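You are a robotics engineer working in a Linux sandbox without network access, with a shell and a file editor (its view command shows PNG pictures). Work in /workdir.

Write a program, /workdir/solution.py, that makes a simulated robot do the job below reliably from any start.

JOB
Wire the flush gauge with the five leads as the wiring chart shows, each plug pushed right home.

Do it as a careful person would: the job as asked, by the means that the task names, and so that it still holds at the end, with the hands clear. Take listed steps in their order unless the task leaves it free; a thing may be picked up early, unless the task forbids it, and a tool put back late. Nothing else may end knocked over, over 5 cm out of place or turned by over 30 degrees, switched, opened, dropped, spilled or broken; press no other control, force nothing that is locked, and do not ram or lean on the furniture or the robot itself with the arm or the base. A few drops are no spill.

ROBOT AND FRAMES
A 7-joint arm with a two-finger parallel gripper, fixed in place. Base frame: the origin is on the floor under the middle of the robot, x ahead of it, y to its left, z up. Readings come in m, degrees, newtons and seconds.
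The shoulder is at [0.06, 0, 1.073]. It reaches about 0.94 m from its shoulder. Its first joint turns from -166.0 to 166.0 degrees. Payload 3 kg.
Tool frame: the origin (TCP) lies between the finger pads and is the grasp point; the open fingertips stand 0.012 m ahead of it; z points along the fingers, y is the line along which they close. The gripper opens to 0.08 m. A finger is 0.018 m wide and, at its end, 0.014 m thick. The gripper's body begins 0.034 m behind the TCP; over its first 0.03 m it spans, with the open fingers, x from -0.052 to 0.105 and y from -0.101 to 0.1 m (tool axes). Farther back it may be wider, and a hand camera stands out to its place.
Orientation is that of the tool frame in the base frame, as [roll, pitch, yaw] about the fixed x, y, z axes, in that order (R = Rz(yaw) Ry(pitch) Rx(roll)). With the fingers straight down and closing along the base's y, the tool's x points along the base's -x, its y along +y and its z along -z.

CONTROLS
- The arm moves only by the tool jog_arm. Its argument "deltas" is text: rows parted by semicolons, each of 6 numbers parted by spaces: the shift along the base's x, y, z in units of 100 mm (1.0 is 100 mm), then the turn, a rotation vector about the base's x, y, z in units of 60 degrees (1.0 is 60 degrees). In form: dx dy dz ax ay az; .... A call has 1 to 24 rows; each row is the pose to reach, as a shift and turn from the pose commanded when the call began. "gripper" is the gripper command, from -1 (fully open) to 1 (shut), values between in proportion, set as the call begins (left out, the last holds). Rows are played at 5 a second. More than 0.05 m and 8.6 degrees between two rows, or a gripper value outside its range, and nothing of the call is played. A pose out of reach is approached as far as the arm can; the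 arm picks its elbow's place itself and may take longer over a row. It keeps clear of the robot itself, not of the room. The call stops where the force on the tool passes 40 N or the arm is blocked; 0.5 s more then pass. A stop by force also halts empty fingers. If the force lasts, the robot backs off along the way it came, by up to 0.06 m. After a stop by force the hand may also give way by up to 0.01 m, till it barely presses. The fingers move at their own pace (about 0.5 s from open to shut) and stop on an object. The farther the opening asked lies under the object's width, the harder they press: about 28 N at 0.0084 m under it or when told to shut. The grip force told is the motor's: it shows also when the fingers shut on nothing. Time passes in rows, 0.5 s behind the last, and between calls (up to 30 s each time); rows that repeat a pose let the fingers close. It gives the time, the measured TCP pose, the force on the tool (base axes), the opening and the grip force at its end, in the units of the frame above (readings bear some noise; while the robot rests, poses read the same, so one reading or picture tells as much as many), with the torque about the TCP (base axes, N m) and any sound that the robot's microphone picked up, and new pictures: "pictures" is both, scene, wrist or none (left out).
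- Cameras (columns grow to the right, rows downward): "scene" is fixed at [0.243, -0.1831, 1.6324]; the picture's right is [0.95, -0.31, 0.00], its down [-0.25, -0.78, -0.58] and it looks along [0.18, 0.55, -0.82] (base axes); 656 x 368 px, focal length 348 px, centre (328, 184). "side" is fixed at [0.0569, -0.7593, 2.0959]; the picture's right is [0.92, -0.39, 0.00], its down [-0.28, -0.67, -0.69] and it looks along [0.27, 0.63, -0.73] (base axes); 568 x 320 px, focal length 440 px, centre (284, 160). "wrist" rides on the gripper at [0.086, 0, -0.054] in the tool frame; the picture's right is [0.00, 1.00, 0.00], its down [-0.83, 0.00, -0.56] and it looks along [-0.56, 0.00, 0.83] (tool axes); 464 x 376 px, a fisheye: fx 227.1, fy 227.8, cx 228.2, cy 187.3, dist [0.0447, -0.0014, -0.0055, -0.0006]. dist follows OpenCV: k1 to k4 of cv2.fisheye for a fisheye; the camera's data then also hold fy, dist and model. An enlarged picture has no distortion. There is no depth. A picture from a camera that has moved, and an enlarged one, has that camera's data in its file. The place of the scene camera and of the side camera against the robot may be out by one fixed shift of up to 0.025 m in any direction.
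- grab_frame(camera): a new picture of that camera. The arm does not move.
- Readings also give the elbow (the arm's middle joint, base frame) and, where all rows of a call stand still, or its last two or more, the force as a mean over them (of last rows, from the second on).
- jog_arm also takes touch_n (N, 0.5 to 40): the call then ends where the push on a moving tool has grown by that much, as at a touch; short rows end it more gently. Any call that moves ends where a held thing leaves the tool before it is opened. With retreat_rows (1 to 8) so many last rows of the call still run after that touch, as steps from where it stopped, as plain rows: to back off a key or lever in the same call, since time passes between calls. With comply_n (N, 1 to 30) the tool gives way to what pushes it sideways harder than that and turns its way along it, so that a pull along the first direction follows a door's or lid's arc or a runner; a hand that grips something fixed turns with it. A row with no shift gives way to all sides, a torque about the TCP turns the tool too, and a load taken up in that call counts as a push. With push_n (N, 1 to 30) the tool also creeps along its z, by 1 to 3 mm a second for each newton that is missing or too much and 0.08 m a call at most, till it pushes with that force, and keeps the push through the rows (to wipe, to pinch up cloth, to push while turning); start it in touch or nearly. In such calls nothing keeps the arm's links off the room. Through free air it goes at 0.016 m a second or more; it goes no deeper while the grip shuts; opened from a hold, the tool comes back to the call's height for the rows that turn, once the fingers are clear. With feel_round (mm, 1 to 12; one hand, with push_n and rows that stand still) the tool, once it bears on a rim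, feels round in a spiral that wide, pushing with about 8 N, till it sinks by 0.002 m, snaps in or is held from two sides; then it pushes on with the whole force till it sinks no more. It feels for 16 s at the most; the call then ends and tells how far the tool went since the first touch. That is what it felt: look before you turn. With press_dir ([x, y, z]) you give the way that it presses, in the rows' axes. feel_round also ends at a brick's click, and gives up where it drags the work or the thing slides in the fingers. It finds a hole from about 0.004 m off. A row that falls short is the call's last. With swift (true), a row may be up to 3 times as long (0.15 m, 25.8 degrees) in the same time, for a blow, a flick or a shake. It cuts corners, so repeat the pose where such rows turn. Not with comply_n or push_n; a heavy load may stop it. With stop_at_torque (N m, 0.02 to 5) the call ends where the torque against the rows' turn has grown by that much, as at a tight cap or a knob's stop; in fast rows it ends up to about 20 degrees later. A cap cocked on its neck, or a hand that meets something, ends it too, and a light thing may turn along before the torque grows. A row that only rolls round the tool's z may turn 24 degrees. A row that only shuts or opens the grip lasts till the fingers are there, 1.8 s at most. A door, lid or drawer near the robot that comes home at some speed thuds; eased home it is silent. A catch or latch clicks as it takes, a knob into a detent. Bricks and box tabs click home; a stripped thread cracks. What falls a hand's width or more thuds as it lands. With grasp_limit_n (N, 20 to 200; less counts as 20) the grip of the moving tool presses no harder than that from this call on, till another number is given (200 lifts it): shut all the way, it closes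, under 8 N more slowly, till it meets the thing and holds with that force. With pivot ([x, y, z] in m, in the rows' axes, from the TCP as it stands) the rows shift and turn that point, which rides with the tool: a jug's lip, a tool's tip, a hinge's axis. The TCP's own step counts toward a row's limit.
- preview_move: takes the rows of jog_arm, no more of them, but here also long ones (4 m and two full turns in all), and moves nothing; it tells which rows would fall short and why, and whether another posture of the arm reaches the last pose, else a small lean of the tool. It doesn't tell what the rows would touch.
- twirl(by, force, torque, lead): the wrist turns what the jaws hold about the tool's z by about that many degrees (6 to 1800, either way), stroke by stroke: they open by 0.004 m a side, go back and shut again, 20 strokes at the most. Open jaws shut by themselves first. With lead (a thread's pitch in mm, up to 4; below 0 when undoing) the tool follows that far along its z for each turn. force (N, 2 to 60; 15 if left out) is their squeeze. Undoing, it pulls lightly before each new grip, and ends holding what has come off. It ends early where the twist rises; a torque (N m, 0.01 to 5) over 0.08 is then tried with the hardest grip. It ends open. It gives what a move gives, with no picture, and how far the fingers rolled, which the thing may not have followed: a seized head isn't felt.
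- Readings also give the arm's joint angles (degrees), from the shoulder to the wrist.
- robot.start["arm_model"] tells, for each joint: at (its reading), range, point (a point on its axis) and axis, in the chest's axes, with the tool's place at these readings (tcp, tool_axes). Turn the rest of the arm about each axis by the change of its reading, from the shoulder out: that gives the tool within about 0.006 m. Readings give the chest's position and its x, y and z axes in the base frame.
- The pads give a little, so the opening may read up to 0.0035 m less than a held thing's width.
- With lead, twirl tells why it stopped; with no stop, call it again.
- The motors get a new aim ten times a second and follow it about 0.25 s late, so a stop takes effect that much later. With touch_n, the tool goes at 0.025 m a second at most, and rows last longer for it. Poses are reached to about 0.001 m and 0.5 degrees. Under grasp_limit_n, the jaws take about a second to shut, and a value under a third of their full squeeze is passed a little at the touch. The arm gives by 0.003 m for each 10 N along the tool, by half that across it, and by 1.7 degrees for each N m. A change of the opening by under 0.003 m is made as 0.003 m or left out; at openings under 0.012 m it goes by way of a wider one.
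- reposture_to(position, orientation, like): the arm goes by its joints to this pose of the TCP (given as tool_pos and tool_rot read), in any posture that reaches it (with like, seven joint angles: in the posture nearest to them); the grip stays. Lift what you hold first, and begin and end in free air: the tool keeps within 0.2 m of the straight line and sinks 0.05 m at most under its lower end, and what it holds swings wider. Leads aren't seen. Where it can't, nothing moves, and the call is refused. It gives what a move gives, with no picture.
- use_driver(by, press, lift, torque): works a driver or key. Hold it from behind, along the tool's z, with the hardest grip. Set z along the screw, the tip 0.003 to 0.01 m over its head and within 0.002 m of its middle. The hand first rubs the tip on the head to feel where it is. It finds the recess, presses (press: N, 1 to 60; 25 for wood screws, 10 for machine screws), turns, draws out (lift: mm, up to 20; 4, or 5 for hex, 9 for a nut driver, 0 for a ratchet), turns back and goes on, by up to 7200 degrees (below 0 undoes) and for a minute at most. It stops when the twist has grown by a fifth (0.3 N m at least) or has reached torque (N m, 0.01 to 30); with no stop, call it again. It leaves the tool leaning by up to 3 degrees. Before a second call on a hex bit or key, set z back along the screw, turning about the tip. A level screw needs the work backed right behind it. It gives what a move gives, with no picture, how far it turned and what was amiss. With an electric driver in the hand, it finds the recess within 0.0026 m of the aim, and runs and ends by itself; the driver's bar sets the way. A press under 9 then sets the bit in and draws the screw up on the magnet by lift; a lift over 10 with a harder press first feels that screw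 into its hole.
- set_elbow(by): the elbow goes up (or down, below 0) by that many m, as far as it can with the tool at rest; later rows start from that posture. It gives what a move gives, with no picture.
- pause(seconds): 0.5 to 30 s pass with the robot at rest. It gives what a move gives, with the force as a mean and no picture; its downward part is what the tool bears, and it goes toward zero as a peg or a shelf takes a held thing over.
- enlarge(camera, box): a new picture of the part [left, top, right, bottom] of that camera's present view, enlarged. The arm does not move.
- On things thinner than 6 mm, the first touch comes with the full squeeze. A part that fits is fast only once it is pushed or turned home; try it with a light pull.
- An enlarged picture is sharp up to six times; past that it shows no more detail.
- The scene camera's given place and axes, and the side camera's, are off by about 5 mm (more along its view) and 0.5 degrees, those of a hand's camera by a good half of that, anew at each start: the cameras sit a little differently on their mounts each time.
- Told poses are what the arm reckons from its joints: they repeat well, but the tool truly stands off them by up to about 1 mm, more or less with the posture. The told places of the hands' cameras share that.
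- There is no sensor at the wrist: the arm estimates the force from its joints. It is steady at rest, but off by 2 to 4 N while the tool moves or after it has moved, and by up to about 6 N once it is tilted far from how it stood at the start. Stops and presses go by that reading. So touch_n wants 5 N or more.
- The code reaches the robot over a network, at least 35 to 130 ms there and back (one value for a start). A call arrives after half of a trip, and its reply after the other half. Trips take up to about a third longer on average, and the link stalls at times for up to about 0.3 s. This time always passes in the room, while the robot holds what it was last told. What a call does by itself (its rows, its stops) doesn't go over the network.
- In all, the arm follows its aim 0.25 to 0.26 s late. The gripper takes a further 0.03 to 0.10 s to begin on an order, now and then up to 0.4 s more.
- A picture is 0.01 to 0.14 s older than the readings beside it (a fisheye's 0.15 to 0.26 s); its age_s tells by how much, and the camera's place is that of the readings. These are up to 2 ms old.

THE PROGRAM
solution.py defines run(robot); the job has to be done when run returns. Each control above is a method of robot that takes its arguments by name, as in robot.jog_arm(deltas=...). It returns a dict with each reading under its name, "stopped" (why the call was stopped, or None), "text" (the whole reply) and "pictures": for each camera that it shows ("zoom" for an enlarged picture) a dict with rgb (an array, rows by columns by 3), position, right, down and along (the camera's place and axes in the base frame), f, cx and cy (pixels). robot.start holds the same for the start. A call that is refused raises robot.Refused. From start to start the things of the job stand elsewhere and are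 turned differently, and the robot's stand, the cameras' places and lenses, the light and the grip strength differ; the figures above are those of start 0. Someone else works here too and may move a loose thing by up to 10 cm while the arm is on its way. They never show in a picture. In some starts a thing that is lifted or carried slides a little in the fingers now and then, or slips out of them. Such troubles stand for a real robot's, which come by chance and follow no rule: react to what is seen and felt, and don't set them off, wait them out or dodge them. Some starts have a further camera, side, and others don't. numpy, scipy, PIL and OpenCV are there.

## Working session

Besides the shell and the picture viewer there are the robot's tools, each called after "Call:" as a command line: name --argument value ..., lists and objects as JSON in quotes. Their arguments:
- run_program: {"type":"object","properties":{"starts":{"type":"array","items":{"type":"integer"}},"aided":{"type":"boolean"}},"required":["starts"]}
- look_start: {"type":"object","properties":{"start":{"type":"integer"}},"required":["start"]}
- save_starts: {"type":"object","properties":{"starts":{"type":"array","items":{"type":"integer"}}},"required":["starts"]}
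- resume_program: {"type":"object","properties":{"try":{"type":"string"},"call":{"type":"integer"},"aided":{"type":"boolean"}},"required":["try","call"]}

Start 0 reads:
clock: 0.0
tool_pos: [0.193, 0.3559, 1.0739]
tool_rot: [180.0, 0.0, -179.9]
wrist_force: [0.0, 0.0, 0.0]
torque: [0.0, 0.0, 0.0]
gripper_width: 0.0799
gripper_force: 0.1
joint angles: [68.3, -29.9, 1.1, 147.8, 0.6, 62.0, 68.9]
elbow: [0.027, -0.0789, 1.3881]
chest position: [-0.0002, -0.0, 1.0731]
chest axes: [[1.0, 0.0004, 0.0], [-0.0004, 1.0, 0.0], [0.0, 0.0, 1.0]]
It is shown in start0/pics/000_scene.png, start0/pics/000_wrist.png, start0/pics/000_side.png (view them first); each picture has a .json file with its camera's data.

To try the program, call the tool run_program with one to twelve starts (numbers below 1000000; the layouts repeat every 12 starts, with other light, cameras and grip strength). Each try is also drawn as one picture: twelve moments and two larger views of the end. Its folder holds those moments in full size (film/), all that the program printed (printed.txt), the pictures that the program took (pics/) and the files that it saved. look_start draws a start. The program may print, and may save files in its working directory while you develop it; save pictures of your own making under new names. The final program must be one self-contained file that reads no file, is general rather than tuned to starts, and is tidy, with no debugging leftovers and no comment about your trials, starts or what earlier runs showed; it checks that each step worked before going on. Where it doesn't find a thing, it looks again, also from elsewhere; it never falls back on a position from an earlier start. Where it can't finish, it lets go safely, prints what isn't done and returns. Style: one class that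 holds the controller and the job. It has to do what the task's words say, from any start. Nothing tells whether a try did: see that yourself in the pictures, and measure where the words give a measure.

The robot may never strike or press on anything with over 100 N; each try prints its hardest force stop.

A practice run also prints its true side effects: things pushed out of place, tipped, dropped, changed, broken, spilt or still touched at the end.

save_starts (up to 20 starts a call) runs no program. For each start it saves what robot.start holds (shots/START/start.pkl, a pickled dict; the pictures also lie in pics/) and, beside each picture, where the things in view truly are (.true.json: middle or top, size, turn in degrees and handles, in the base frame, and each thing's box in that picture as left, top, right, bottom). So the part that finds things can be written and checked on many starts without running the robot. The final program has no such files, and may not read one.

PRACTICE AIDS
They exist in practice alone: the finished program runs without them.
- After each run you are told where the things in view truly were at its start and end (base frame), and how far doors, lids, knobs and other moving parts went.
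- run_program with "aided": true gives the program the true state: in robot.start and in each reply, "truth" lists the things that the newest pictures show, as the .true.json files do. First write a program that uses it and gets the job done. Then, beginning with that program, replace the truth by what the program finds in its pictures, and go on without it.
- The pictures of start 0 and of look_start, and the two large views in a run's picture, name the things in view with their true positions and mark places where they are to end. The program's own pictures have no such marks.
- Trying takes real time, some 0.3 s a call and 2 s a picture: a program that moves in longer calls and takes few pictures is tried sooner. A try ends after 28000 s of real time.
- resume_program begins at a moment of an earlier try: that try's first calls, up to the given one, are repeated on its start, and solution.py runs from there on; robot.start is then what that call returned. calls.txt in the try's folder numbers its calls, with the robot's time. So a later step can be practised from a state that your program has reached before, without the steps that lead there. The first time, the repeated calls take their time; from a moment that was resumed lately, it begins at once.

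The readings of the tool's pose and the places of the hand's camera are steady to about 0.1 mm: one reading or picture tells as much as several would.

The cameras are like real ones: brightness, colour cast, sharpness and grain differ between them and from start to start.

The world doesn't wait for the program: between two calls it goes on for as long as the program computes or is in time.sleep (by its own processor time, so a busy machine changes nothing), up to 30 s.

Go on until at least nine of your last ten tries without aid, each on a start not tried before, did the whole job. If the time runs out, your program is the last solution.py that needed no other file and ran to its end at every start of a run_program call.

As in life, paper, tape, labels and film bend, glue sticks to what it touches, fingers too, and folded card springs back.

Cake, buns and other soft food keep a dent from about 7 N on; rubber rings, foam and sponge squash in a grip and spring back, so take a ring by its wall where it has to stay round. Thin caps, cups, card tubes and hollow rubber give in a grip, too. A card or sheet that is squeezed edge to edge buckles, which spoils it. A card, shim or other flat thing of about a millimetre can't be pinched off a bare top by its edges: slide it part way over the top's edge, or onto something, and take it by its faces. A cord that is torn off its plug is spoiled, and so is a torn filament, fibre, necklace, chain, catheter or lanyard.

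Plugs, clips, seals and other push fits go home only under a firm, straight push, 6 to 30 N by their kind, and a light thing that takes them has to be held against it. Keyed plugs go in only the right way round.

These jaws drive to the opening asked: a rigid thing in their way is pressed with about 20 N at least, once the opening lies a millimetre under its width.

```bash
cd /workdir; ls -laR . | head -50; for f in start0/pics/*.json; do echo $f; cat $f; echo; done; nproc; free -g; python3 -c "import cv2, numpy, scipy; print(cv2.__version__, numpy.__version__, scipy.__version__)"; pip list 2>/dev/null
```

```text
.:
total 16
drwxr-xr-x  4 agent agent 4096 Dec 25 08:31 .
drwxr-xr-x 22 root  root  4096 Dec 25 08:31 ..
drwxr-xr-x  2 agent agent 4096 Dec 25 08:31 pics
drwxr-xr-x  3 agent agent 4096 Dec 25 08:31 start0

./pics:
total 8
drwxr-xr-x 2 agent agent 4096 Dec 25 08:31 .
drwxr-xr-x 4 agent agent 4096 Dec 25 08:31 ..

./start0:
total 12
drwxr-xr-x 3 agent agent 4096 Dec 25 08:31 .
drwxr-xr-x 4 agent agent 4096 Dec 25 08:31 ..
drwxr-xr-x 2 agent agent 4096 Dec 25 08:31 pics

./start0/pics:
total 840
drwxr-xr-x 2 agent agent   4096 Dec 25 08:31 .
drwxr-xr-x 3 agent agent   4096 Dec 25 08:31 ..
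-rw-r--r-- 1 agent agent    196 Jan  1  1970 000_scene.json
-rw-r--r-- 1 agent agent 339029 Jan  1  1970 000_scene.png
-rw-r--r-- 1 agent agent    198 Jan  1  1970 000_side.json
-rw-r--r-- 1 agent agent 271639 Jan  1  1970 000_side.png
-rw-r--r-- 1 agent agent    272 Jan  1  1970 000_wrist.json
-rw-r--r-- 1 agent agent 223690 Jan  1  1970 000_wrist.png
start0/pics/000_scene.json
{"position": [0.243, -0.1831, 1.6324], "right": [0.9514, -0.308, 0.0], "down": [-0.252, -0.7783, -0.5751], "along": [0.1771, 0.5472, -0.8181], "f": 348.2, "cx": 328.0, "cy": 184.0, "age_s": 0.045}
start0/pics/000_side.json
{"position": [0.0569, -0.7593, 2.0959], "right": [0.9221, -0.387, 0.0], "down": [-0.2807, -0.6686, -0.6886], "along": [0.2665, 0.6349, -0.7252], "f": 439.6, "cx": 284.0, "cy": 160.0, "age_s": 0.034}
start0/pics/000_wrist.json
{"position": [0.1065, 0.356, 1.1278], "right": [-0.0023, 1.0, -0.0004], "down": [0.8265, 0.0022, 0.5629], "along": [0.5629, 0.001, -0.8265], "f": 227.1, "cx": 228.2, "cy": 187.3, "fy": 227.8, "dist": [0.0447, -0.0014, -0.0055, -0.0006], "model": "fisheye", "age_s": 0.228}
2
               total        used        free      shared  buff/cache   available
Mem:               3           0           3           0           0           3
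Swap:              0           0           0
4.12.0 2.3.5 1.16.1
```

View /workdir/start0/pics/000_scene.png

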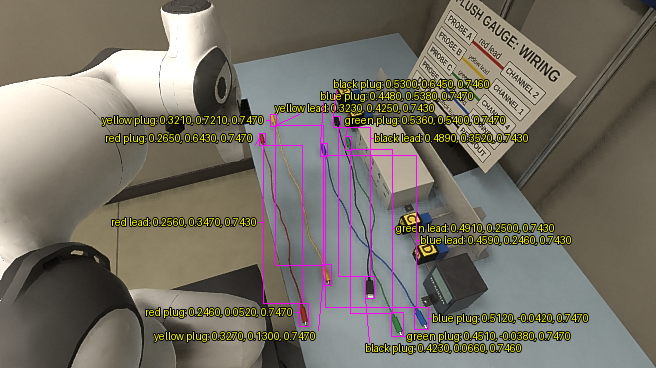

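View /workdir/start0/pics/000_wrist.png

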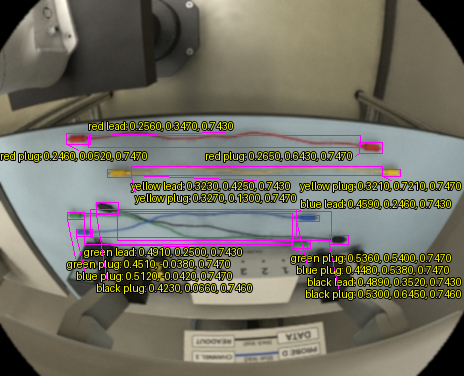

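View /workdir/start0/pics/000_side.png

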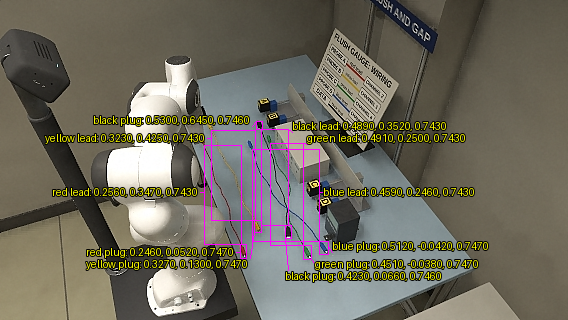

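Call:
save_starts --starts '[0,1,2,3,4,5,6,7,8,9,10,11]'

```text
shots/0: start.pkl, pics/000_scene.true.json, pics/000_wrist.true.json, pics/000_side.true.json
shots/1: start.pkl, pics/000_scene.true.json, pics/000_wrist.true.json, pics/000_side.true.json
shots/2: start.pkl, pics/000_scene.true.json, pics/000_wrist.true.json, pics/000_side.true.json
shots/3: start.pkl, pics/000_scene.true.json, pics/000_wrist.true.json, pics/000_side.true.json
shots/4: start.pkl, pics/000_scene.true.json, pics/000_wrist.true.json, pics/000_side.true.json
shots/5: start.pkl, pics/000_scene.true.json, pics/000_wrist.true.json, pics/000_side.true.json
shots/6: start.pkl, pics/000_scene.true.json, pics/000_wrist.true.json, pics/000_side.true.json
shots/7: start.pkl, pics/000_scene.true.json, pics/000_wrist.true.json, pics/000_side.true.json
shots/8: start.pkl, pics/000_scene.true.json, pics/000_wrist.true.json, pics/000_side.true.json
shots/9: start.pkl, pics/000_scene.true.json, pics/000_wrist.true.json, pics/000_side.true.json
shots/10: start.pkl, pics/000_scene.true.json, pics/000_wrist.true.json, pics/000_side.true.json
shots/11: start.pkl, pics/000_scene.true.json, pics/000_wrist.true.json, pics/000_side.true.json
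```

```bash
cd /workdir; ls -la shots/0 shots/0/pics; cat shots/0/pics/000_scene.true.json; echo; python3 -c "
import pickle
s=pickle.load(open('shots/0/start.pkl','rb'))
for k,v in s.items():
    if k=='pictures':
        for c,p in v.items(): print(c,{a:(b if a!='rgb' else b.shape) for a,b in p.items()})
    else: print(k,v)
"
```

```text
shots/0:
total 1768
drwxr-xr-x  3 agent agent    4096 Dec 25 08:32 .
drwxr-xr-x 14 agent agent    4096 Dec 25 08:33 ..
drwxr-xr-x  2 agent agent    4096 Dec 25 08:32 pics
-rw-r--r--  1 agent agent 1796064 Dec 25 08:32 start.pkl

shots/0/pics:
total 812
drwxr-xr-x 2 agent agent   4096 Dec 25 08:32 .
drwxr-xr-x 3 agent agent   4096 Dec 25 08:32 ..
-rw-r--r-- 1 agent agent    196 Jan  1  1970 000_scene.json
-rw-r--r-- 1 agent agent 325174 Jan  1  1970 000_scene.png
-rw-r--r-- 1 agent agent   2774 Jan  1  1970 000_scene.true.json
-rw-r--r-- 1 agent agent    198 Jan  1  1970 000_side.json
-rw-r--r-- 1 agent agent 261527 Jan  1  1970 000_side.png
-rw-r--r-- 1 agent agent   2658 Jan  1  1970 000_side.true.json
-rw-r--r-- 1 agent agent    272 Jan  1  1970 000_wrist.json
-rw-r--r-- 1 agent agent 204844 Jan  1  1970 000_wrist.png
-rw-r--r-- 1 agent agent   2764 Jan  1  1970 000_wrist.true.json
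{"time_s": 0.0, "things": [{"name": "red lead", "centre": [0.256, 0.347, 0.743], "corners": [[0.247, 0.078, 0.747], [0.247, 0.078, 0.747], [0.264, 0.617, 0.747], [0.264, 0.617, 0.747]], "top_z": 0.747, "box": [263, 145, 302, 303]}, {"name": "red plug", "centre": [0.265, 0.643, 0.747], "size": [0.015, 0.015, 0.056], "yaw": -2.0, "tilt": 90, "foot_top_z": [0.739, 0.755], "box": [259, 133, 265, 145]}, {"name": "red plug", "centre": [0.246, 0.052, 0.747], "size": [0.015, 0.015, 0.056], "yaw": 178.0, "tilt": 90, "foot_top_z": [0.739, 0.755], "box": [299, 303, 308, 326]}, {"name": "yellow lead", "centre": [0.323, 0.425, 0.743], "corners": [[0.321, 0.696, 0.747], [0.327, 0.156, 0.747], [0.327, 0.156, 0.747], [0.321, 0.696, 0.747]], "top_z": 0.747, "box": [275, 125, 323, 265]}, {"name": "yellow plug", "centre": [0.321, 0.721, 0.747], "size": [0.015, 0.015, 0.056], "yaw": 1.0, "tilt": 90, "foot_top_z": [0.739, 0.755], "box": [270, 114, 276, 126]}, {"name": "yellow plug", "centre": [0.327, 0.13, 0.747], "size": [0.015, 0.015, 0.056], "yaw": -180.0, "tilt": 90, "foot_top_z": [0.739, 0.755], "box": [322, 264, 331, 285]}, {"name": "green lead", "centre": [0.491, 0.25, 0.743], "corners": [[0.45, -0.012, 0.747], [0.45, -0.012, 0.747], [0.532, 0.514, 0.747], [0.532, 0.514, 0.747]], "top_z": 0.747, "box": [350, 149, 392, 313]}, {"name": "green plug", "centre": [0.536, 0.54, 0.747], "size": [0.015, 0.015, 0.056], "yaw": -9.0, "tilt": 90, "foot_top_z": [0.739, 0.755], "box": [345, 136, 351, 150]}, {"name": "green plug", "centre": [0.451, -0.038, 0.747], "size": [0.015, 0.015, 0.056], "yaw": -179.0, "tilt": 90, "foot_top_z": [0.74, 0.755], "box": [391, 312, 403, 336]}, {"name": "blue lead", "centre": [0.459, 0.246, 0.743], "corners": [[0.446, 0.512, 0.747], [0.51, -0.017, 0.747], [0.51, -0.017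, 0.747], [0.446, 0.512, 0.747]], "top_z": 0.747, "box": [325, 155, 416, 307]}, {"name": "blue plug", "centre": [0.448, 0.538, 0.747], "size": [0.015, 0.015, 0.056], "yaw": -3.0, "tilt": 90, "foot_top_z": [0.739, 0.755], "box": [320, 143, 327, 156]}, {"name": "blue plug", "centre": [0.512, -0.042, 0.747], "size": [0.015, 0.015, 0.056], "yaw": -176.0, "tilt": 90, "foot_top_z": [0.739, 0.755], "box": [414, 307, 428, 329]}, {"name": "black lead", "centre": [0.489, 0.352, 0.743], "corners": [[0.431, 0.09, 0.746], [0.431, 0.09, 0.746], [0.527, 0.62, 0.746], [0.527, 0.62, 0.746]], "top_z": 0.746, "box": [338, 127, 370, 276]}, {"name": "black plug", "centre": [0.53, 0.645, 0.746], "size": [0.019, 0.013, 0.055], "yaw": -7.0, "tilt": 90, "foot_top_z": [0.74, 0.753], "box": [333, 116, 340, 127]}, {"name": "black plug", "centre": [0.423, 0.066, 0.746], "size": [0.019, 0.013, 0.055], "yaw": 162.0, "tilt": 90, "foot_top_z": [0.74, 0.753], "box": [365, 276, 374, 298]}]}
stopped None
text clock: 0.0
tool_pos: [0.193, 0.3559, 1.0739]
tool_rot: [180.0, 0.0, -179.9]
wrist_force: [0.0, 0.0, 0.0]
torque: [0.0, 0.0, 0.0]
gripper_width: 0.0799
gripper_force: 0.1
joint angles: [68.3, -29.9, 1.1, 147.8, 0.6, 62.0, 68.9]
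elbow: [0.027, -0.0789, 1.3881]
chest position: [-0.0002, -0.0, 1.0731]
chest axes: [[1.0, 0.0004, 0.0], [-0.0004, 1.0, 0.0], [0.0, 0.0, 1.0]]
clock 0.0
tool_pos [0.193, 0.3559, 1.0739]
tool_rot [180.0, 0.0, -179.9]
wrist_force [0.0, 0.0, 0.0]
torque [0.0, 0.0, 0.0]
gripper_width 0.0799
gripper_force 0.1
joint angles [68.3, -29.9, 1.1, 147.8, 0.6, 62.0, 68.9]
elbow [0.027, -0.0789, 1.3881]
chest position [-0.0002, -0.0, 1.0731]
chest axes [[1.0, 0.0004, 0.0], [-0.0004, 1.0, 0.0], [0.0, 0.0, 1.0]]
scene {'position': array([ 0.243 , -0.1831,  1.6324]), 'right': array([ 0.9514, -0.308 ,  0.    ]), 'down': array([-0.252 , -0.7783, -0.5751]), 'along': array([ 0.1771,  0.5472, -0.8181]), 'f': 348.2, 'cx': 328.0, 'cy': 184.0, 'age_s': 0.045, 'rgb': (368, 656, 3)}
wrist {'position': array([0.1065, 0.356 , 1.1278]), 'right': array([-2.3e-03,  1.0e+00, -4.0e-04]), 'down': array([0.8265, 0.0022, 0.5629]), 'along': array([ 0.5629,  0.001 , -0.8265]), 'f': 227.1, 'cx': 228.2, 'cy': 187.3, 'fy': 227.8, 'dist': array([ 0.0447, -0.0014, -0.0055, -0.0006]), 'model': 'fisheye', 'age_s': 0.228, 'rgb': (376, 464, 3)}
side {'position': array([ 0.0569, -0.7593,  2.0959]), 'right': array([ 0.9221, -0.387 ,  0.    ]), 'down': array([-0.2807, -0.6686, -0.6886]), 'along': array([ 0.2665,  0.6349, -0.7252]), 'f': 439.6, 'cx': 284.0, 'cy': 160.0, 'age_s': 0.034, 'rgb': (320, 568, 3)}
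arm_model {'at': [68.27, -29.86, 1.13, 147.82, 0.63, 62.03, 68.91], 'range': [[-164.0, 164.0], [-99.0, 99.0], [-164.0, 164.0], [6.0, 174.0], [-164.0, 164.0], [-33.0, 179.0], [-209.0, 119.0]], 'point': [[0.06, 0.0, 0.0], [0.06, 0.0, 0.0], [0.0018, -0.1461, 0.2741], [0.0267, -0.0791, 0.3151], [0.1616, 0.2739, 0.2079], [0.1616, 0.2739, 0.2079], [0.1932, 0.356, 0.1009]], 'axis': [[0.0, 0.0, 1.0], [-0.9289, 0.3703, 0.0], [-0.1843, -0.4625, 0.8673], [-0.9351, 0.3543, -0.0098], [0.3172, 0.8243, -0.4689], [-0.9333, 0.3591, -0.0001], [0.0002, 0.0001, -1.0]], 'slides': [False, False, False, False, False, False, False], 'tcp': [0.1932, 0.356, 0.0009], 'tool_axes': [[-1.0, -0.0007, -0.0002], [-0.0007, 1.0, 0.0001], [0.0002, 0.0001, -1.0]]}
```

```bash
cd /workdir; mkdir -p v; cat > mont.py <<'E'
import pickle, numpy as np, cv2, sys
def load(i): return pickle.load(open(f'shots/{i}/start.pkl','rb'))
for cam in ['scene','wrist']:
  for k in range(2):
    ims=[]
    for i in range(6*k,6*k+6):
        s=load(i); im=s['pictures'][cam]['rgb'][:,:,::-1].copy()
        cv2.putText(im,str(i),(5,20),0,0.7,(0,0,255),2); ims.append(im)
    H=max(i.shape[0] for i in ims); W=max(i.shape[1] for i in ims)
    ims=[cv2.copyMakeBorder(i,0,H-i.shape[0],0,W-i.shape[1],0) for i in ims]
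    cv2.imwrite(f'v/{cam}{k}.png',np.vstack([np.hstack(ims[2*r:2*r+2]) for r in range(3)]))
for i in range(12):
    s=load(i); print(i,s['tool_pos'],s['tool_rot'],s['joint_angles'] if 'joint_angles' in s else '', s.get('chest_position'))
    for c,p in s['pictures'].items(): print('   ',c,p['rgb'].shape,p['position'],p['along'],p['f'],p.get('model'))
E
python3 mont.py
```

```text
0 [0.193, 0.3559, 1.0739] [180.0, 0.0, -179.9]  None
    scene (368, 656, 3) [ 0.243  -0.1831  1.6324] [ 0.1771  0.5472 -0.8181] 348.2 None
    wrist (376, 464, 3) [0.1065 0.356  1.1278] [ 0.5629  0.001  -0.8265] 227.1 fisheye
    side (320, 568, 3) [ 0.0569 -0.7593  2.0959] [ 0.2665  0.6349 -0.7252] 439.6 None
1 [0.481, 0.2825, 1.1107] [179.9, 0.0, 179.7]  None
    scene (368, 656, 3) [ 0.2068 -0.2263  1.6481] [ 0.3241  0.5115 -0.7958] 384.1 None
    wrist (376, 464, 3) [0.3955 0.2828 1.1645] [ 0.5632 -0.0021 -0.8263] 227.1 fisheye
    side (320, 568, 3) [0.2493 0.8502 1.6467] [ 0.2215 -0.4853 -0.8458] 291.2 None
2 [0.1691, 0.465, 1.1129] [179.9, 0.0, 179.9]  None
    scene (368, 656, 3) [ 0.3504 -0.3073  1.6312] [ 0.119   0.5849 -0.8023] 356.4 None
    wrist (376, 464, 3) [0.0829 0.4657 1.1668] [ 5.606e-01 -2.000e-04 -8.281e-01] 227.1 fisheye
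    side (320, 568, 3) [0.0897 0.8638 1.6312] [ 0.3808 -0.455  -0.805 ] 293.5 None
3 [0.4297, 0.2253, 1.0905] [180.0, 0.0, 180.0]  None
    scene (368, 656, 3) [0.1765 0.8424 1.4259] [ 0.3525 -0.6716 -0.6516] 356.5 None
    wrist (376, 464, 3) [0.3441 0.2255 1.1443] [ 5.630e-01 -7.000e-04 -8.265e-01] 227.1 fisheye
    side (320, 568, 3) [ 0.3468 -0.3452  1.6409] [ 0.1927  0.5202 -0.8321] 322.5 None
4 [0.1917, 0.4457, 1.0428] [-179.9, 0.0, -179.9]  None
    scene (368, 656, 3) [ 0.0981 -0.3832  1.5   ] [ 0.3712  0.6132 -0.6973] 344.9 None
    wrist (376, 464, 3) [0.1057 0.4452 1.0967] [ 5.619e-01  1.000e-04 -8.272e-01] 227.1 fisheye
    side (320, 568, 3) [-0.1564 -0.9192  1.9583] [ 0.3227  0.6873 -0.6508] 439.6 None
5 [0.5564, -0.0004, 1.0608] [-180.0, 0.0, 180.0]  None
    scene (368, 656, 3) [-0.0389  0.8575  1.5453] [ 0.5285 -0.4695 -0.7072] 388.5 None
    wrist (376, 464, 3) [ 4.7040e-01 -1.0000e-03  1.1148e+00] [ 5.625e-01 -3.000e-04 -8.268e-01] 227.1 fisheye
    side (320, 568, 3) [-8.0000e-04  5.4260e-01  2.1229e+00] [ 0.3657 -0.147  -0.919 ] 434.9 None
6 [0.4443, -0.0607, 1.0596] [180.0, 0.0, 180.0]  None
    scene (368, 656, 3) [0.1489 0.8287 1.5558] [ 0.3073 -0.5862 -0.7496] 334.8 None
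    wrist (376, 464, 3) [ 0.3583 -0.0612  1.1135] [ 5.616e-01 -2.000e-04 -8.274e-01] 227.1 fisheye
    side (320, 568, 3) [-0.3037 -0.683   2.0434] [ 0.5105  0.5063 -0.695 ] 439.6 None
7 [0.5226, -0.1371, 1.0987] [-180.0, 0.0, -180.0]  None
    scene (368, 656, 3) [-0.1165  0.8545  1.865 ] [ 0.4385 -0.447  -0.7797] 471.4 None
    wrist (376, 464, 3) [ 0.4368 -0.1377  1.153 ] [ 5.622e-01 -1.000e-04 -8.270e-01] 227.1 fisheye
    side (320, 568, 3) [ 0.0585 -0.4342  1.4539] [ 0.4269  0.6422 -0.6367] 371.0 None
8 [0.0504, 0.4946, 1.0758] [180.0, 0.0, -180.0]  None
    scene (368, 656, 3) [ 0.1904 -0.3931  1.4175] [ 0.2471  0.731  -0.636 ] 386.9 None
    wrist (376, 464, 3) [-0.035   0.4946  1.1298] [ 5.636e-01  8.000e-04 -8.260e-01] 227.1 fisheye
    side (320, 568, 3) [0.1213 0.8763 1.6317] [ 0.3193 -0.4899 -0.8112] 286.6 None
9 [0.3901, 0.1278, 1.1101] [-180.0, 0.0, 180.0]  None
    scene (368, 656, 3) [0.0364 0.7084 1.6232] [ 0.4252 -0.4505 -0.785 ] 386.3 None
    wrist (376, 464, 3) [0.3043 0.1282 1.164 ] [ 0.5615  0.0014 -0.8275] 227.1 fisheye
    side (320, 568, 3) [ 0.0336 -0.4379  1.4571] [ 0.4567  0.6306 -0.6276] 336.2 None
10 [0.431, 0.2791, 1.1028] [-179.8, 0.0, -179.9]  None
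    scene (368, 656, 3) [ 0.1575 -0.3545  1.4957] [ 0.2554  0.6736 -0.6935] 361.5 None
    wrist (376, 464, 3) [0.3442 0.2788 1.1569] [ 5.624e-01 -4.000e-04 -8.269e-01] 227.1 fisheye
    side (320, 568, 3) [0.178  0.8627 1.6691] [ 0.2562 -0.4669 -0.8464] 298.6 None
11 [0.3687, 0.4214, 1.0842] [180.0, 0.0, 180.0]  None
    scene (368, 656, 3) [ 0.4923 -0.4983  1.4195] [ 0.0769  0.7476 -0.6596] 377.1 None
    wrist (376, 464, 3) [0.2829 0.422  1.1381] [ 5.622e-01  8.000e-04 -8.270e-01] 227.1 fisheye
    side (320, 568, 3) [-0.0753 -1.0124  1.8104] [ 0.3697  0.7371 -0.5656] 439.6 None
```

View /workdir/v/scene0.png

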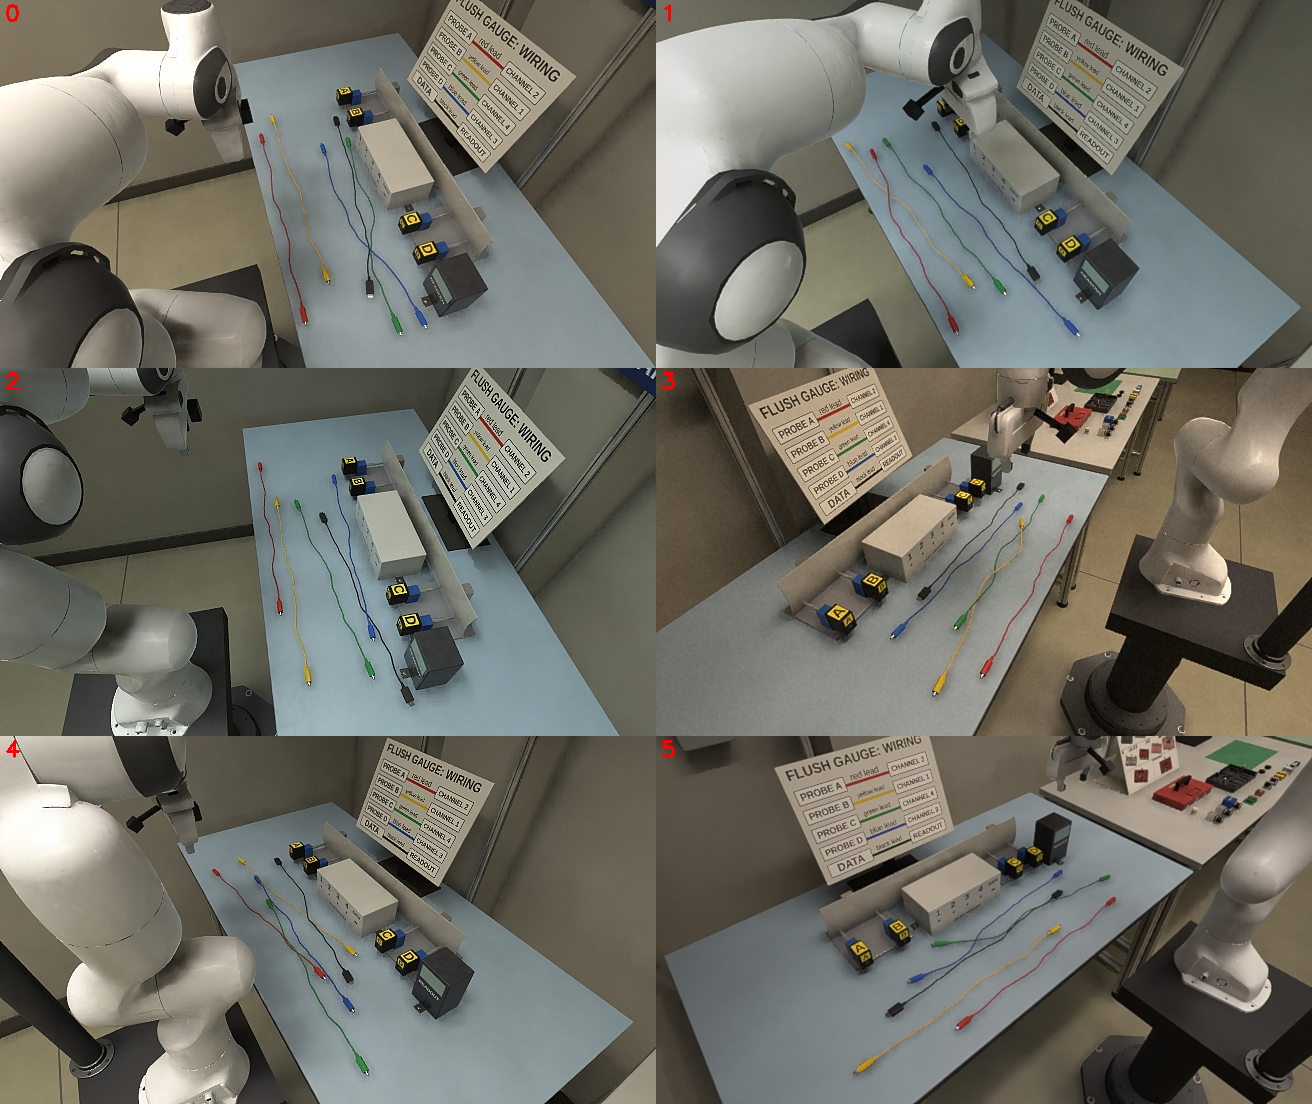

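View /workdir/v/scene1.png

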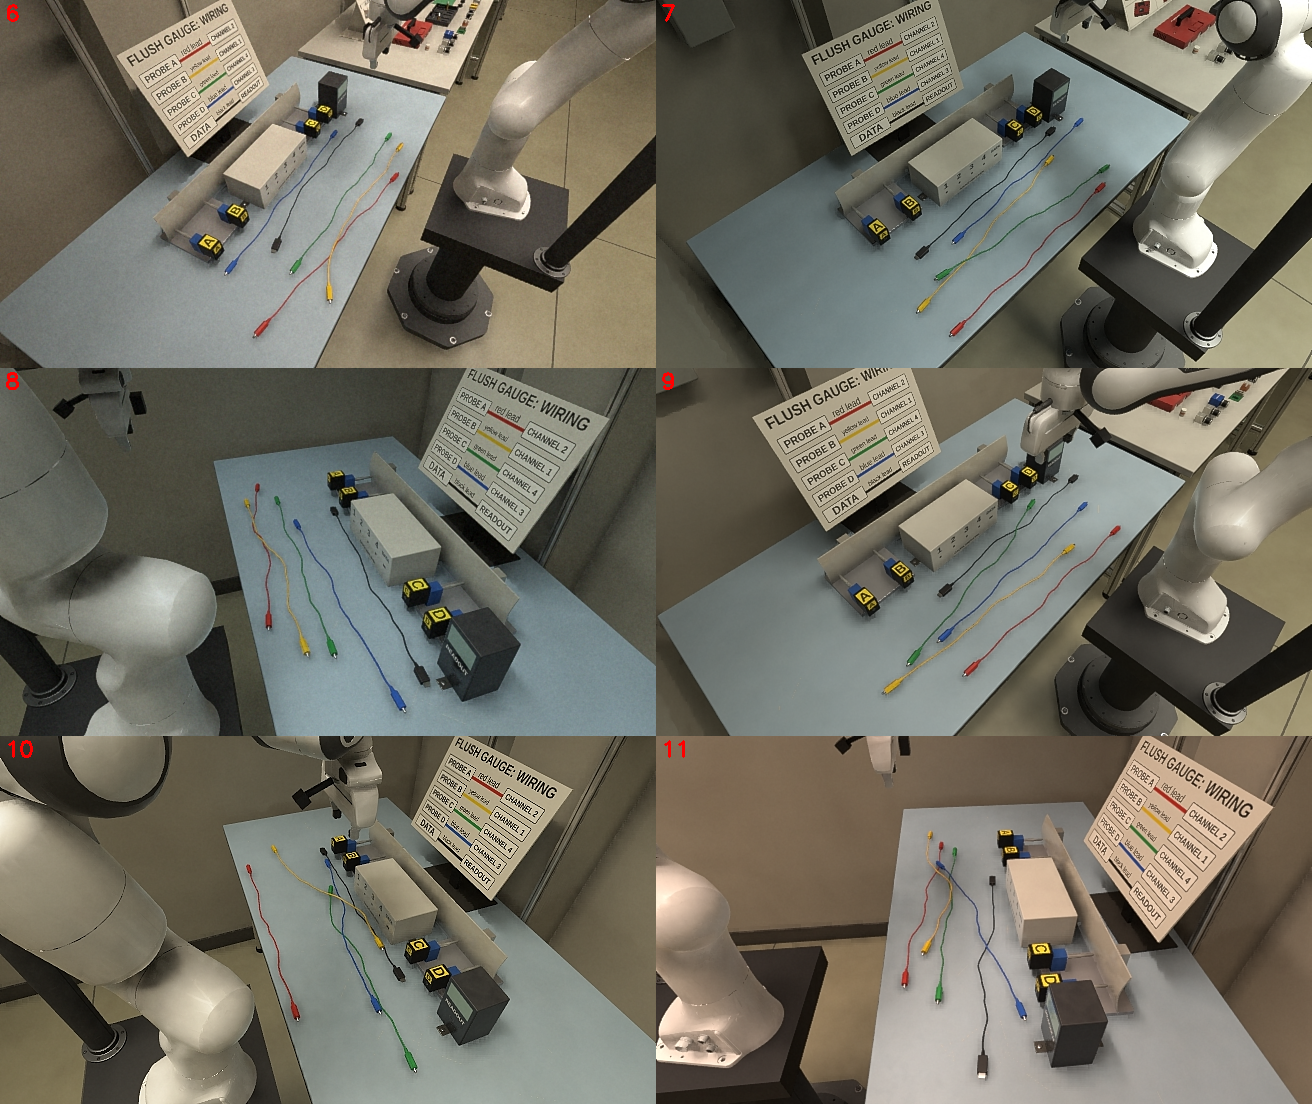

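View /workdir/v/wrist0.png

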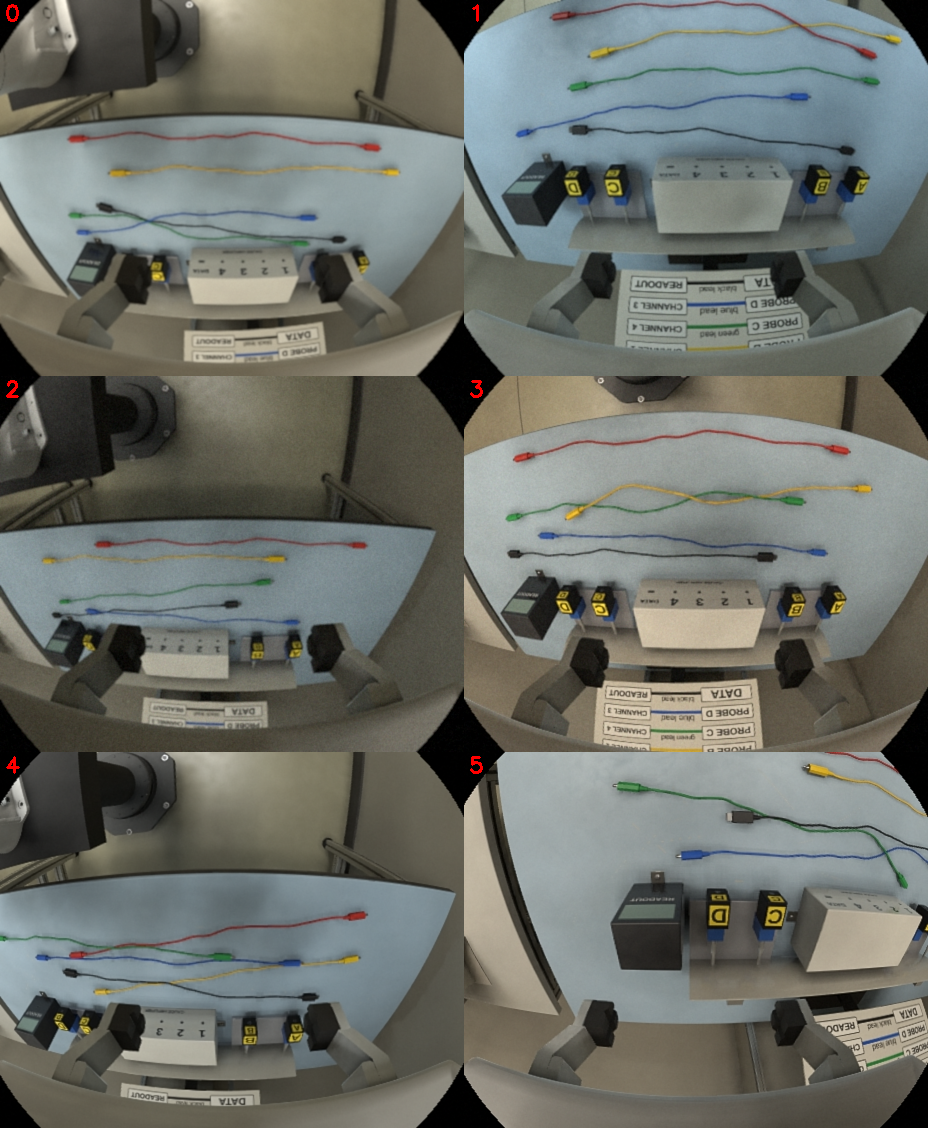

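```bash
cd /workdir; python3 - <<'E'
import json
for i in range(12):
    d={}
    for c in ['scene','wrist','side']:
        for t in json.load(open(f'shots/{i}/pics/000_{c}.true.json'))['things']:
            if 'plug' in t['name']: d[(t['name'],tuple(t['centre']))]=t
            elif 'lead' not in t['name']: print('OTHER',t)
    print(i,' | '.join(f"{k[0][:3]} {k[1][0]:.3f} {k[1][1]:.3f} {k[1][2]:.3f} {t['yaw']:.0f}" for k,t in sorted(d.items())))
E
cat > base.py <<'E'
import numpy as np, pickle, cv2
from scipy.spatial.transform import Rotation as Rot

def tool_R(yaw=0.0, tilt=0.0):
    """yaw: heading of the look direction (deg), tilt: fingers lean forward (deg)"""
    R0 = np.diag([-1.0, 1.0, -1.0])
    return Rot.from_euler('z', yaw, degrees=True).as_matrix() @ Rot.from_euler('y', -tilt, degrees=True).as_matrix() @ R0

class Arm:
    def __init__(s, robot):
        s.r = robot; s.last = robot.start
        s.p = np.array(robot.start['tool_pos'], float)
        s.R = Rot.from_euler('xyz', robot.start['tool_rot'], degrees=True).as_matrix()
        s.log = []
    def note(s, rep, tag):
        s.last = rep
        print(tag, 't', rep['clock'], 'pos', rep['tool_pos'], 'rot', rep['tool_rot'], 'F', rep['wrist_force'], 'w', rep['gripper_width'], 'stop', rep['stopped'], 'q', rep['joint angles'])
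    def move(s, p, R=None, step=0.04, pictures='none', hold=0, **kw):
        p = np.array(p, float); R = s.R if R is None else R
        while True:
            d = p - s.p; rv = Rot.from_matrix(R @ s.R.T).as_rotvec(degrees=True)
            n = max(1, int(np.ceil(max(np.linalg.norm(d) / step, np.linalg.norm(rv) / 8.0))))
            m = min(n, 24 - hold)
            rows = [np.r_[d * k / n * 10, rv * k / n / 60] for k in range(1, m + 1)]
            rows += [rows[-1]] * (hold if m == n else 0)
            rep = s.r.jog_arm(deltas='; '.join(' '.join('%.5f' % v for v in r) for r in rows), pictures=pictures if m == n else 'none', **kw)
            s.note(rep, 'move')
            if rep['stopped']:
                s.p = np.array(rep['tool_pos'], float); s.R = Rot.from_euler('xyz', rep['tool_rot'], degrees=True).as_matrix()
                return rep
            s.p = s.p + d * m / n; s.R = Rot.from_rotvec(rv * m / n, degrees=True).as_matrix() @ s.R
            if m == n: return rep
E
cat base.py > solution.py; cat >> solution.py <<'E'

def run(robot):
    a = Arm(robot)
    out = []
    def snap(tag):
        r = robot.grab_frame(camera='wrist'); out.append((tag, r)); return r
    def zoom(tag, box):
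        r = robot.enlarge(camera='wrist', box=box); out.append((tag, r)); print(r['text']); return r
    a.move([0.42, 0.32, 1.05], tool_R(0, 0), hold=2); snap('over')
    zoom('z0', [132, 100, 332, 260])
    a.move([0.47, 0.32, 0.86], tool_R(0, 20), hold=2); snap('box')
    zoom('zbox', [132, 100, 332, 260])
    a.move([0.47, 0.55, 0.86], tool_R(0, 20), hold=2); snap('AB')
    zoom('zAB', [132, 100, 332, 260])
    a.move([0.47, 0.05, 0.86], tool_R(0, 20), hold=2); snap('CD')
    zoom('zCD', [132, 100, 332, 260])
    a.move([0.423, 0.066, 0.80], tool_R(-90, 0), hold=2); snap('plug')
    zoom('zplug', [132, 100, 332, 260])
    pickle.dump(out, open('out.pkl', 'wb'))
E
```

```text
0 bla 0.423 0.066 0.746 162 | bla 0.530 0.645 0.746 -7 | blu 0.448 0.538 0.747 -3 | blu 0.512 -0.042 0.747 -176 | gre 0.451 -0.038 0.747 -179 | gre 0.536 0.540 0.747 -9 | red 0.246 0.052 0.747 178 | red 0.265 0.643 0.747 -2 | yel 0.321 0.721 0.747 1 | yel 0.327 0.130 0.747 -180
OTHER {'name': 'wiring chart', 'centre': [0.895, 0.329, 0.946], 'size': [0.42, 0.145, 0.412], 'yaw': -90.0, 'tilt': 0, 'foot_top_z': [0.74, 1.152], 'box': [361, 0, 529, 178]}
OTHER {'name': 'wiring chart', 'centre': [0.895, 0.329, 0.946], 'size': [0.42, 0.145, 0.412], 'yaw': -90.0, 'tilt': 0, 'foot_top_z': [0.74, 1.152], 'box': [140, 247, 359, 346]}
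OTHER {'name': 'wiring chart', 'centre': [0.895, 0.329, 0.946], 'size': [0.42, 0.145, 0.412], 'yaw': -90.0, 'tilt': 0, 'foot_top_z': [0.74, 1.152], 'box': [90, 0, 232, 148]}
1 bla 0.534 0.051 0.746 176 | bla 0.578 0.641 0.746 -4 | blu 0.468 0.488 0.747 6 | blu 0.526 -0.101 0.747 -174 | gre 0.410 0.659 0.747 3 | gre 0.444 0.068 0.747 -177 | red 0.304 0.050 0.747 174 | red 0.355 0.637 0.747 -5 | yel 0.304 0.705 0.747 7 | yel 0.387 0.121 0.747 -172
2 bla 0.499 0.476 0.746 8 | bla 0.581 -0.109 0.746 -172 | blu 0.543 0.060 0.748 177 | blu 0.574 0.651 0.747 -3 | gre 0.425 0.552 0.747 8 | gre 0.511 -0.033 0.747 -172 | red 0.317 0.182 0.747 180 | red 0.319 0.774 0.747 0 | yel 0.358 0.575 0.747 0 | yel 0.360 -0.017 0.747 -180
3 bla 0.584 -0.214 0.746 179 | bla 0.593 0.377 0.746 -1 | blu 0.538 -0.090 0.747 176 | blu 0.578 0.501 0.747 -4 | gre 0.466 0.414 0.748 -2 | gre 0.487 -0.172 0.747 -175 | red 0.358 0.490 0.747 1 | red 0.364 -0.101 0.747 -180 | yel 0.424 0.568 0.747 6 | yel 0.491 -0.008 0.747 -156
4 bla 0.443 0.063 0.746 173 | bla 0.514 0.645 0.746 -3 | blu 0.396 -0.011 0.747 179 | blu 0.403 0.580 0.747 -1 | gre 0.337 -0.152 0.747 175 | gre 0.385 0.438 0.747 -4 | red 0.291 0.695 0.747 10 | red 0.384 0.111 0.747 -174 | yel 0.398 0.716 0.747 10 | yel 0.500 0.133 0.747 -173
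5 bla 0.470 0.670 0.746 2 | bla 0.490 0.080 0.747 -178 | blu 0.510 0.583 0.747 -12 | blu 0.555 0.000 0.747 -175 | gre 0.441 -0.095 0.747 168 | gre 0.564 0.469 0.747 -33 | red 0.337 0.573 0.747 2 | red 0.360 -0.018 0.747 -178 | yel 0.395 0.200 0.747 180 | yel 0.397 0.791 0.747 0
6 bla 0.505 0.455 0.746 12 | bla 0.518 -0.131 0.746 176 | blu 0.573 -0.025 0.747 180 | blu 0.573 0.566 0.747 0 | gre 0.392 -0.102 0.747 177 | gre 0.425 0.488 0.747 -3 | red 0.305 0.076 0.747 169 | red 0.414 0.657 0.747 -11 | yel 0.315 0.512 0.747 31 | yel 0.338 -0.068 0.747 175
7 bla 0.474 0.504 0.746 5 | bla 0.523 -0.085 0.746 -175 | blu 0.438 0.406 0.747 4 | blu 0.483 -0.184 0.747 -176 | gre 0.303 -0.075 0.747 173 | gre 0.385 0.511 0.748 -9 | red 0.253 0.584 0.747 1 | red 0.267 -0.008 0.747 -179 | yel 0.357 0.601 0.747 8 | yel 0.443 0.016 0.747 -172
8 bla 0.511 -0.032 0.746 177 | bla 0.538 0.558 0.746 -3 | blu 0.412 0.525 0.747 3 | blu 0.445 -0.065 0.747 -177 | gre 0.367 0.082 0.747 178 | gre 0.386 0.673 0.747 -2 | red 0.259 0.193 0.747 169 | red 0.340 0.773 0.747 -15 | yel 0.292 0.687 0.747 0 | yel 0.315 0.102 0.747 -180
9 bla 0.489 0.387 0.746 1 | bla 0.497 -0.201 0.746 -179 | blu 0.395 0.477 0.747 0 | blu 0.400 -0.114 0.747 -180 | gre 0.407 0.565 0.747 11 | gre 0.523 -0.012 0.747 -166 | red 0.273 -0.098 0.747 178 | red 0.290 0.494 0.747 -2 | yel 0.333 0.054 0.747 174 | yel 0.390 0.643 0.747 -6
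10 bla 0.525 0.113 0.746 179 | bla 0.537 0.704 0.746 1 | blu 0.430 0.049 0.747 178 | blu 0.524 0.629 0.747 -6 | gre 0.439 -0.098 0.747 175 | gre 0.480 0.484 0.747 -23 | red 0.246 0.099 0.747 179 | red 0.258 0.690 0.747 -1 | yel 0.371 0.781 0.747 -177 | yel 0.525 0.225 0.747 -2
11 bla 0.530 -0.136 0.746 171 | bla 0.618 0.443 0.746 -7 | blu 0.463 0.539 0.751 29 | blu 0.622 -0.025 0.747 -171 | gre 0.451 0.034 0.747 174 | gre 0.512 0.622 0.747 -5 | red 0.376 0.084 0.747 178 | red 0.467 0.665 0.747 -6 | yel 0.423 0.179 0.747 159 | yel 0.430 0.745 0.747 -7
```

Call:
run_program --starts '[0]' --aided true

```text
start 0: the program ran to its end; ended at 14 s after 15 calls; force stops 0; side effects: none; picture: runs/002_start0/film.png
truly, at the start (base frame, m): red lead middle [0.256, 0.347, 0.743]; red plug middle [0.265, 0.643, 0.747], turned -2.0 degrees; red plug middle [0.246, 0.052, 0.747], turned 178.0 degrees; yellow lead middle [0.323, 0.425, 0.743]; yellow plug middle [0.321, 0.721, 0.747], turned 1.0 degrees; yellow plug middle [0.327, 0.13, 0.747], turned -180.0 degrees; green lead middle [0.491, 0.25, 0.743]; green plug middle [0.536, 0.54, 0.747], turned -9.0 degrees; green plug middle [0.451, -0.038, 0.747], turned -179.0 degrees; blue lead middle [0.459, 0.246, 0.743]; blue plug middle [0.448, 0.538, 0.747], turned -3.0 degrees; blue plug middle [0.512, -0.042, 0.747], turned -176.0 degrees; black lead middle [0.489, 0.352, 0.743]; black plug middle [0.53, 0.645, 0.746], turned -7.0 degrees; black plug middle [0.423, 0.066, 0.746], turned 162.0 degrees
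truly, at the end (base frame, m): red lead middle [0.256, 0.347, 0.743]; red plug middle [0.246, 0.052, 0.747], turned 178.0 degrees; yellow lead middle [0.323, 0.425, 0.743]; yellow plug middle [0.327, 0.13, 0.747], turned -180.0 degrees; green lead middle [0.491, 0.25, 0.743]; green plug middle [0.536, 0.54, 0.747], turned -9.0 degrees; green plug middle [0.451, -0.038, 0.747], turned -179.0 degrees; blue lead middle [0.459, 0.246, 0.743]; blue plug middle [0.512, -0.042, 0.747], turned -176.0 degrees; black lead middle [0.489, 0.352, 0.743]; black plug middle [0.53, 0.645, 0.746], turned -7.0 degrees; black plug middle [0.423, 0.066, 0.746], turned 162.0 degrees
move t 2.2 pos [0.4203, 0.3201, 1.05] rot [180.0, 0.0, -179.9] F [-0.8, 1.0, 0.2] w 0.0799 stop None q [55.6, -10.1, -13.6, 133.0, -2.8, 56.8, 43.7]
2.09 times; it has an f, cx and cy of its own
move t 4.3 pos [0.4699, 0.3199, 0.8602] rot [-179.9, 19.8, 179.9] F [-0.6, 0.7, 0.7] w 0.0799 stop None q [60.2, 15.3, -23.4, 141.1, -34.2, 11.1, 71.3]
2.09 times; it has an f, cx and cy of its own
move t 6.7 pos [0.47, 0.55, 0.8601] rot [-179.9, 19.7, 179.9] F [-0.3, 0.7, -0.1] w 0.0799 stop None q [64.7, 35.8, -10.4, 103.8, -20.2, 31.5, 73.3]
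2.09 times; it has an f, cx and cy of its own
move t 10.4 pos [0.4701, 0.0497, 0.8595] rot [180.0, 20.0, 179.9] F [0.9, 0.3, -1.6] w 0.0799 stop None q [41.6, 6.2, -46.0, 158.9, -60.2, -6.5, 57.8]
2.09 times; it has an f, cx and cy of its own
move t 13.9 pos [0.4232, 0.0666, 0.8002] rot [-179.9, -0.1, 90.0] F [0.8, 0.0, 0.8] w 0.0799 stop None q [28.5, 10.0, -14.6, 160.1, 14.3, 10.6, 90.0]
2.09 times; it has an f, cx and cy of its own
```

```bash
cd /workdir; ls -R runs/002_start0; cat runs/002_start0/calls.txt | head -30; cat runs/002_start0/pics/*zoom.json | head -3
```

```text
runs/002_start0:
calls.txt
film
film.png
out.pkl
pics
printed.txt
solution.py

runs/002_start0/film:
00_0s.png
01_0s.png
02_7s.png
03_7s.png
04_7s.png
05_7s.png
06_14s.png
07_14s.png
08_14s.png
09_14s.png
10_14s.png
11_14s.png

runs/002_start0/pics:
000_scene.json
000_scene.png
000_side.json
000_side.png
000_wrist.json
000_wrist.png
002_wrist.json
002_wrist.png
003_zoom.json
003_zoom.png
005_wrist.json
005_wrist.png
006_zoom.json
006_zoom.png
009_wrist.json
009_wrist.png
010_zoom.json
010_zoom.png
012_wrist.json
012_wrist.png
013_zoom.json
013_zoom.png
016_wrist.json
016_wrist.png
017_zoom.json
017_zoom.png
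1 2.2 s jog_arm
2 2.3 s grab_frame
3 2.3 s enlarge
4 4.3 s jog_arm
5 4.4 s grab_frame
6 4.5 s enlarge
7 6.7 s jog_arm
8 6.7 s grab_frame
9 6.8 s enlarge
10 10.4 s jog_arm
11 10.4 s grab_frame
12 10.5 s enlarge
13 13.9 s jog_arm
14 13.9 s grab_frame
15 14.0 s enlarge
{"position": [0.3336, 0.3203, 1.1041], "right": [-0.0025, 1.0, -0.0006], "down": [0.8267, 0.0024, 0.5627], "along": [0.5627, 0.0009, -0.8267], "f": 474.3, "cx": 221.8, "cy": 250.0, "age_s": 0.225}{"position": [0.37, 0.3202, 0.8817], "right": [0.001, 1.0, -0.0024], "down": [0.5879, 0.0014, 0.809], "along": [0.809, -0.0021, -0.5879], "f": 474.3, "cx": 221.8, "cy": 250.0, "age_s": 0.256}{"position": [0.3702, 0.5503, 0.8817], "right": [0.0015, 1.0, -0.0025], "down": [0.5879, 0.0011, 0.8089], "along": [0.809, -0.0027, -0.5879], "f": 474.3, "cx": 221.8, "cy": 250.0, "age_s": 0.257}{"position": [0.37, 0.05, 0.8811], "right": [0.001, 1.0, -0.0004], "down": [0.5849, -0.0003, 0.8112], "along": [0.8111, -0.0011, -0.5849], "f": 474.3, "cx": 221.8, "cy": 250.0, "age_s": 0.252}{"position": [0.4229, 0.1529, 0.8542], "right": [1.0, 0.0012, -0.002], "down": [0.0022, -0.8274, 0.5617], "along": [-0.001, -0.5617, -0.8274], "f": 474.3, "cx": 221.8, "cy": 250.0, "age_s": 0.247}
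```

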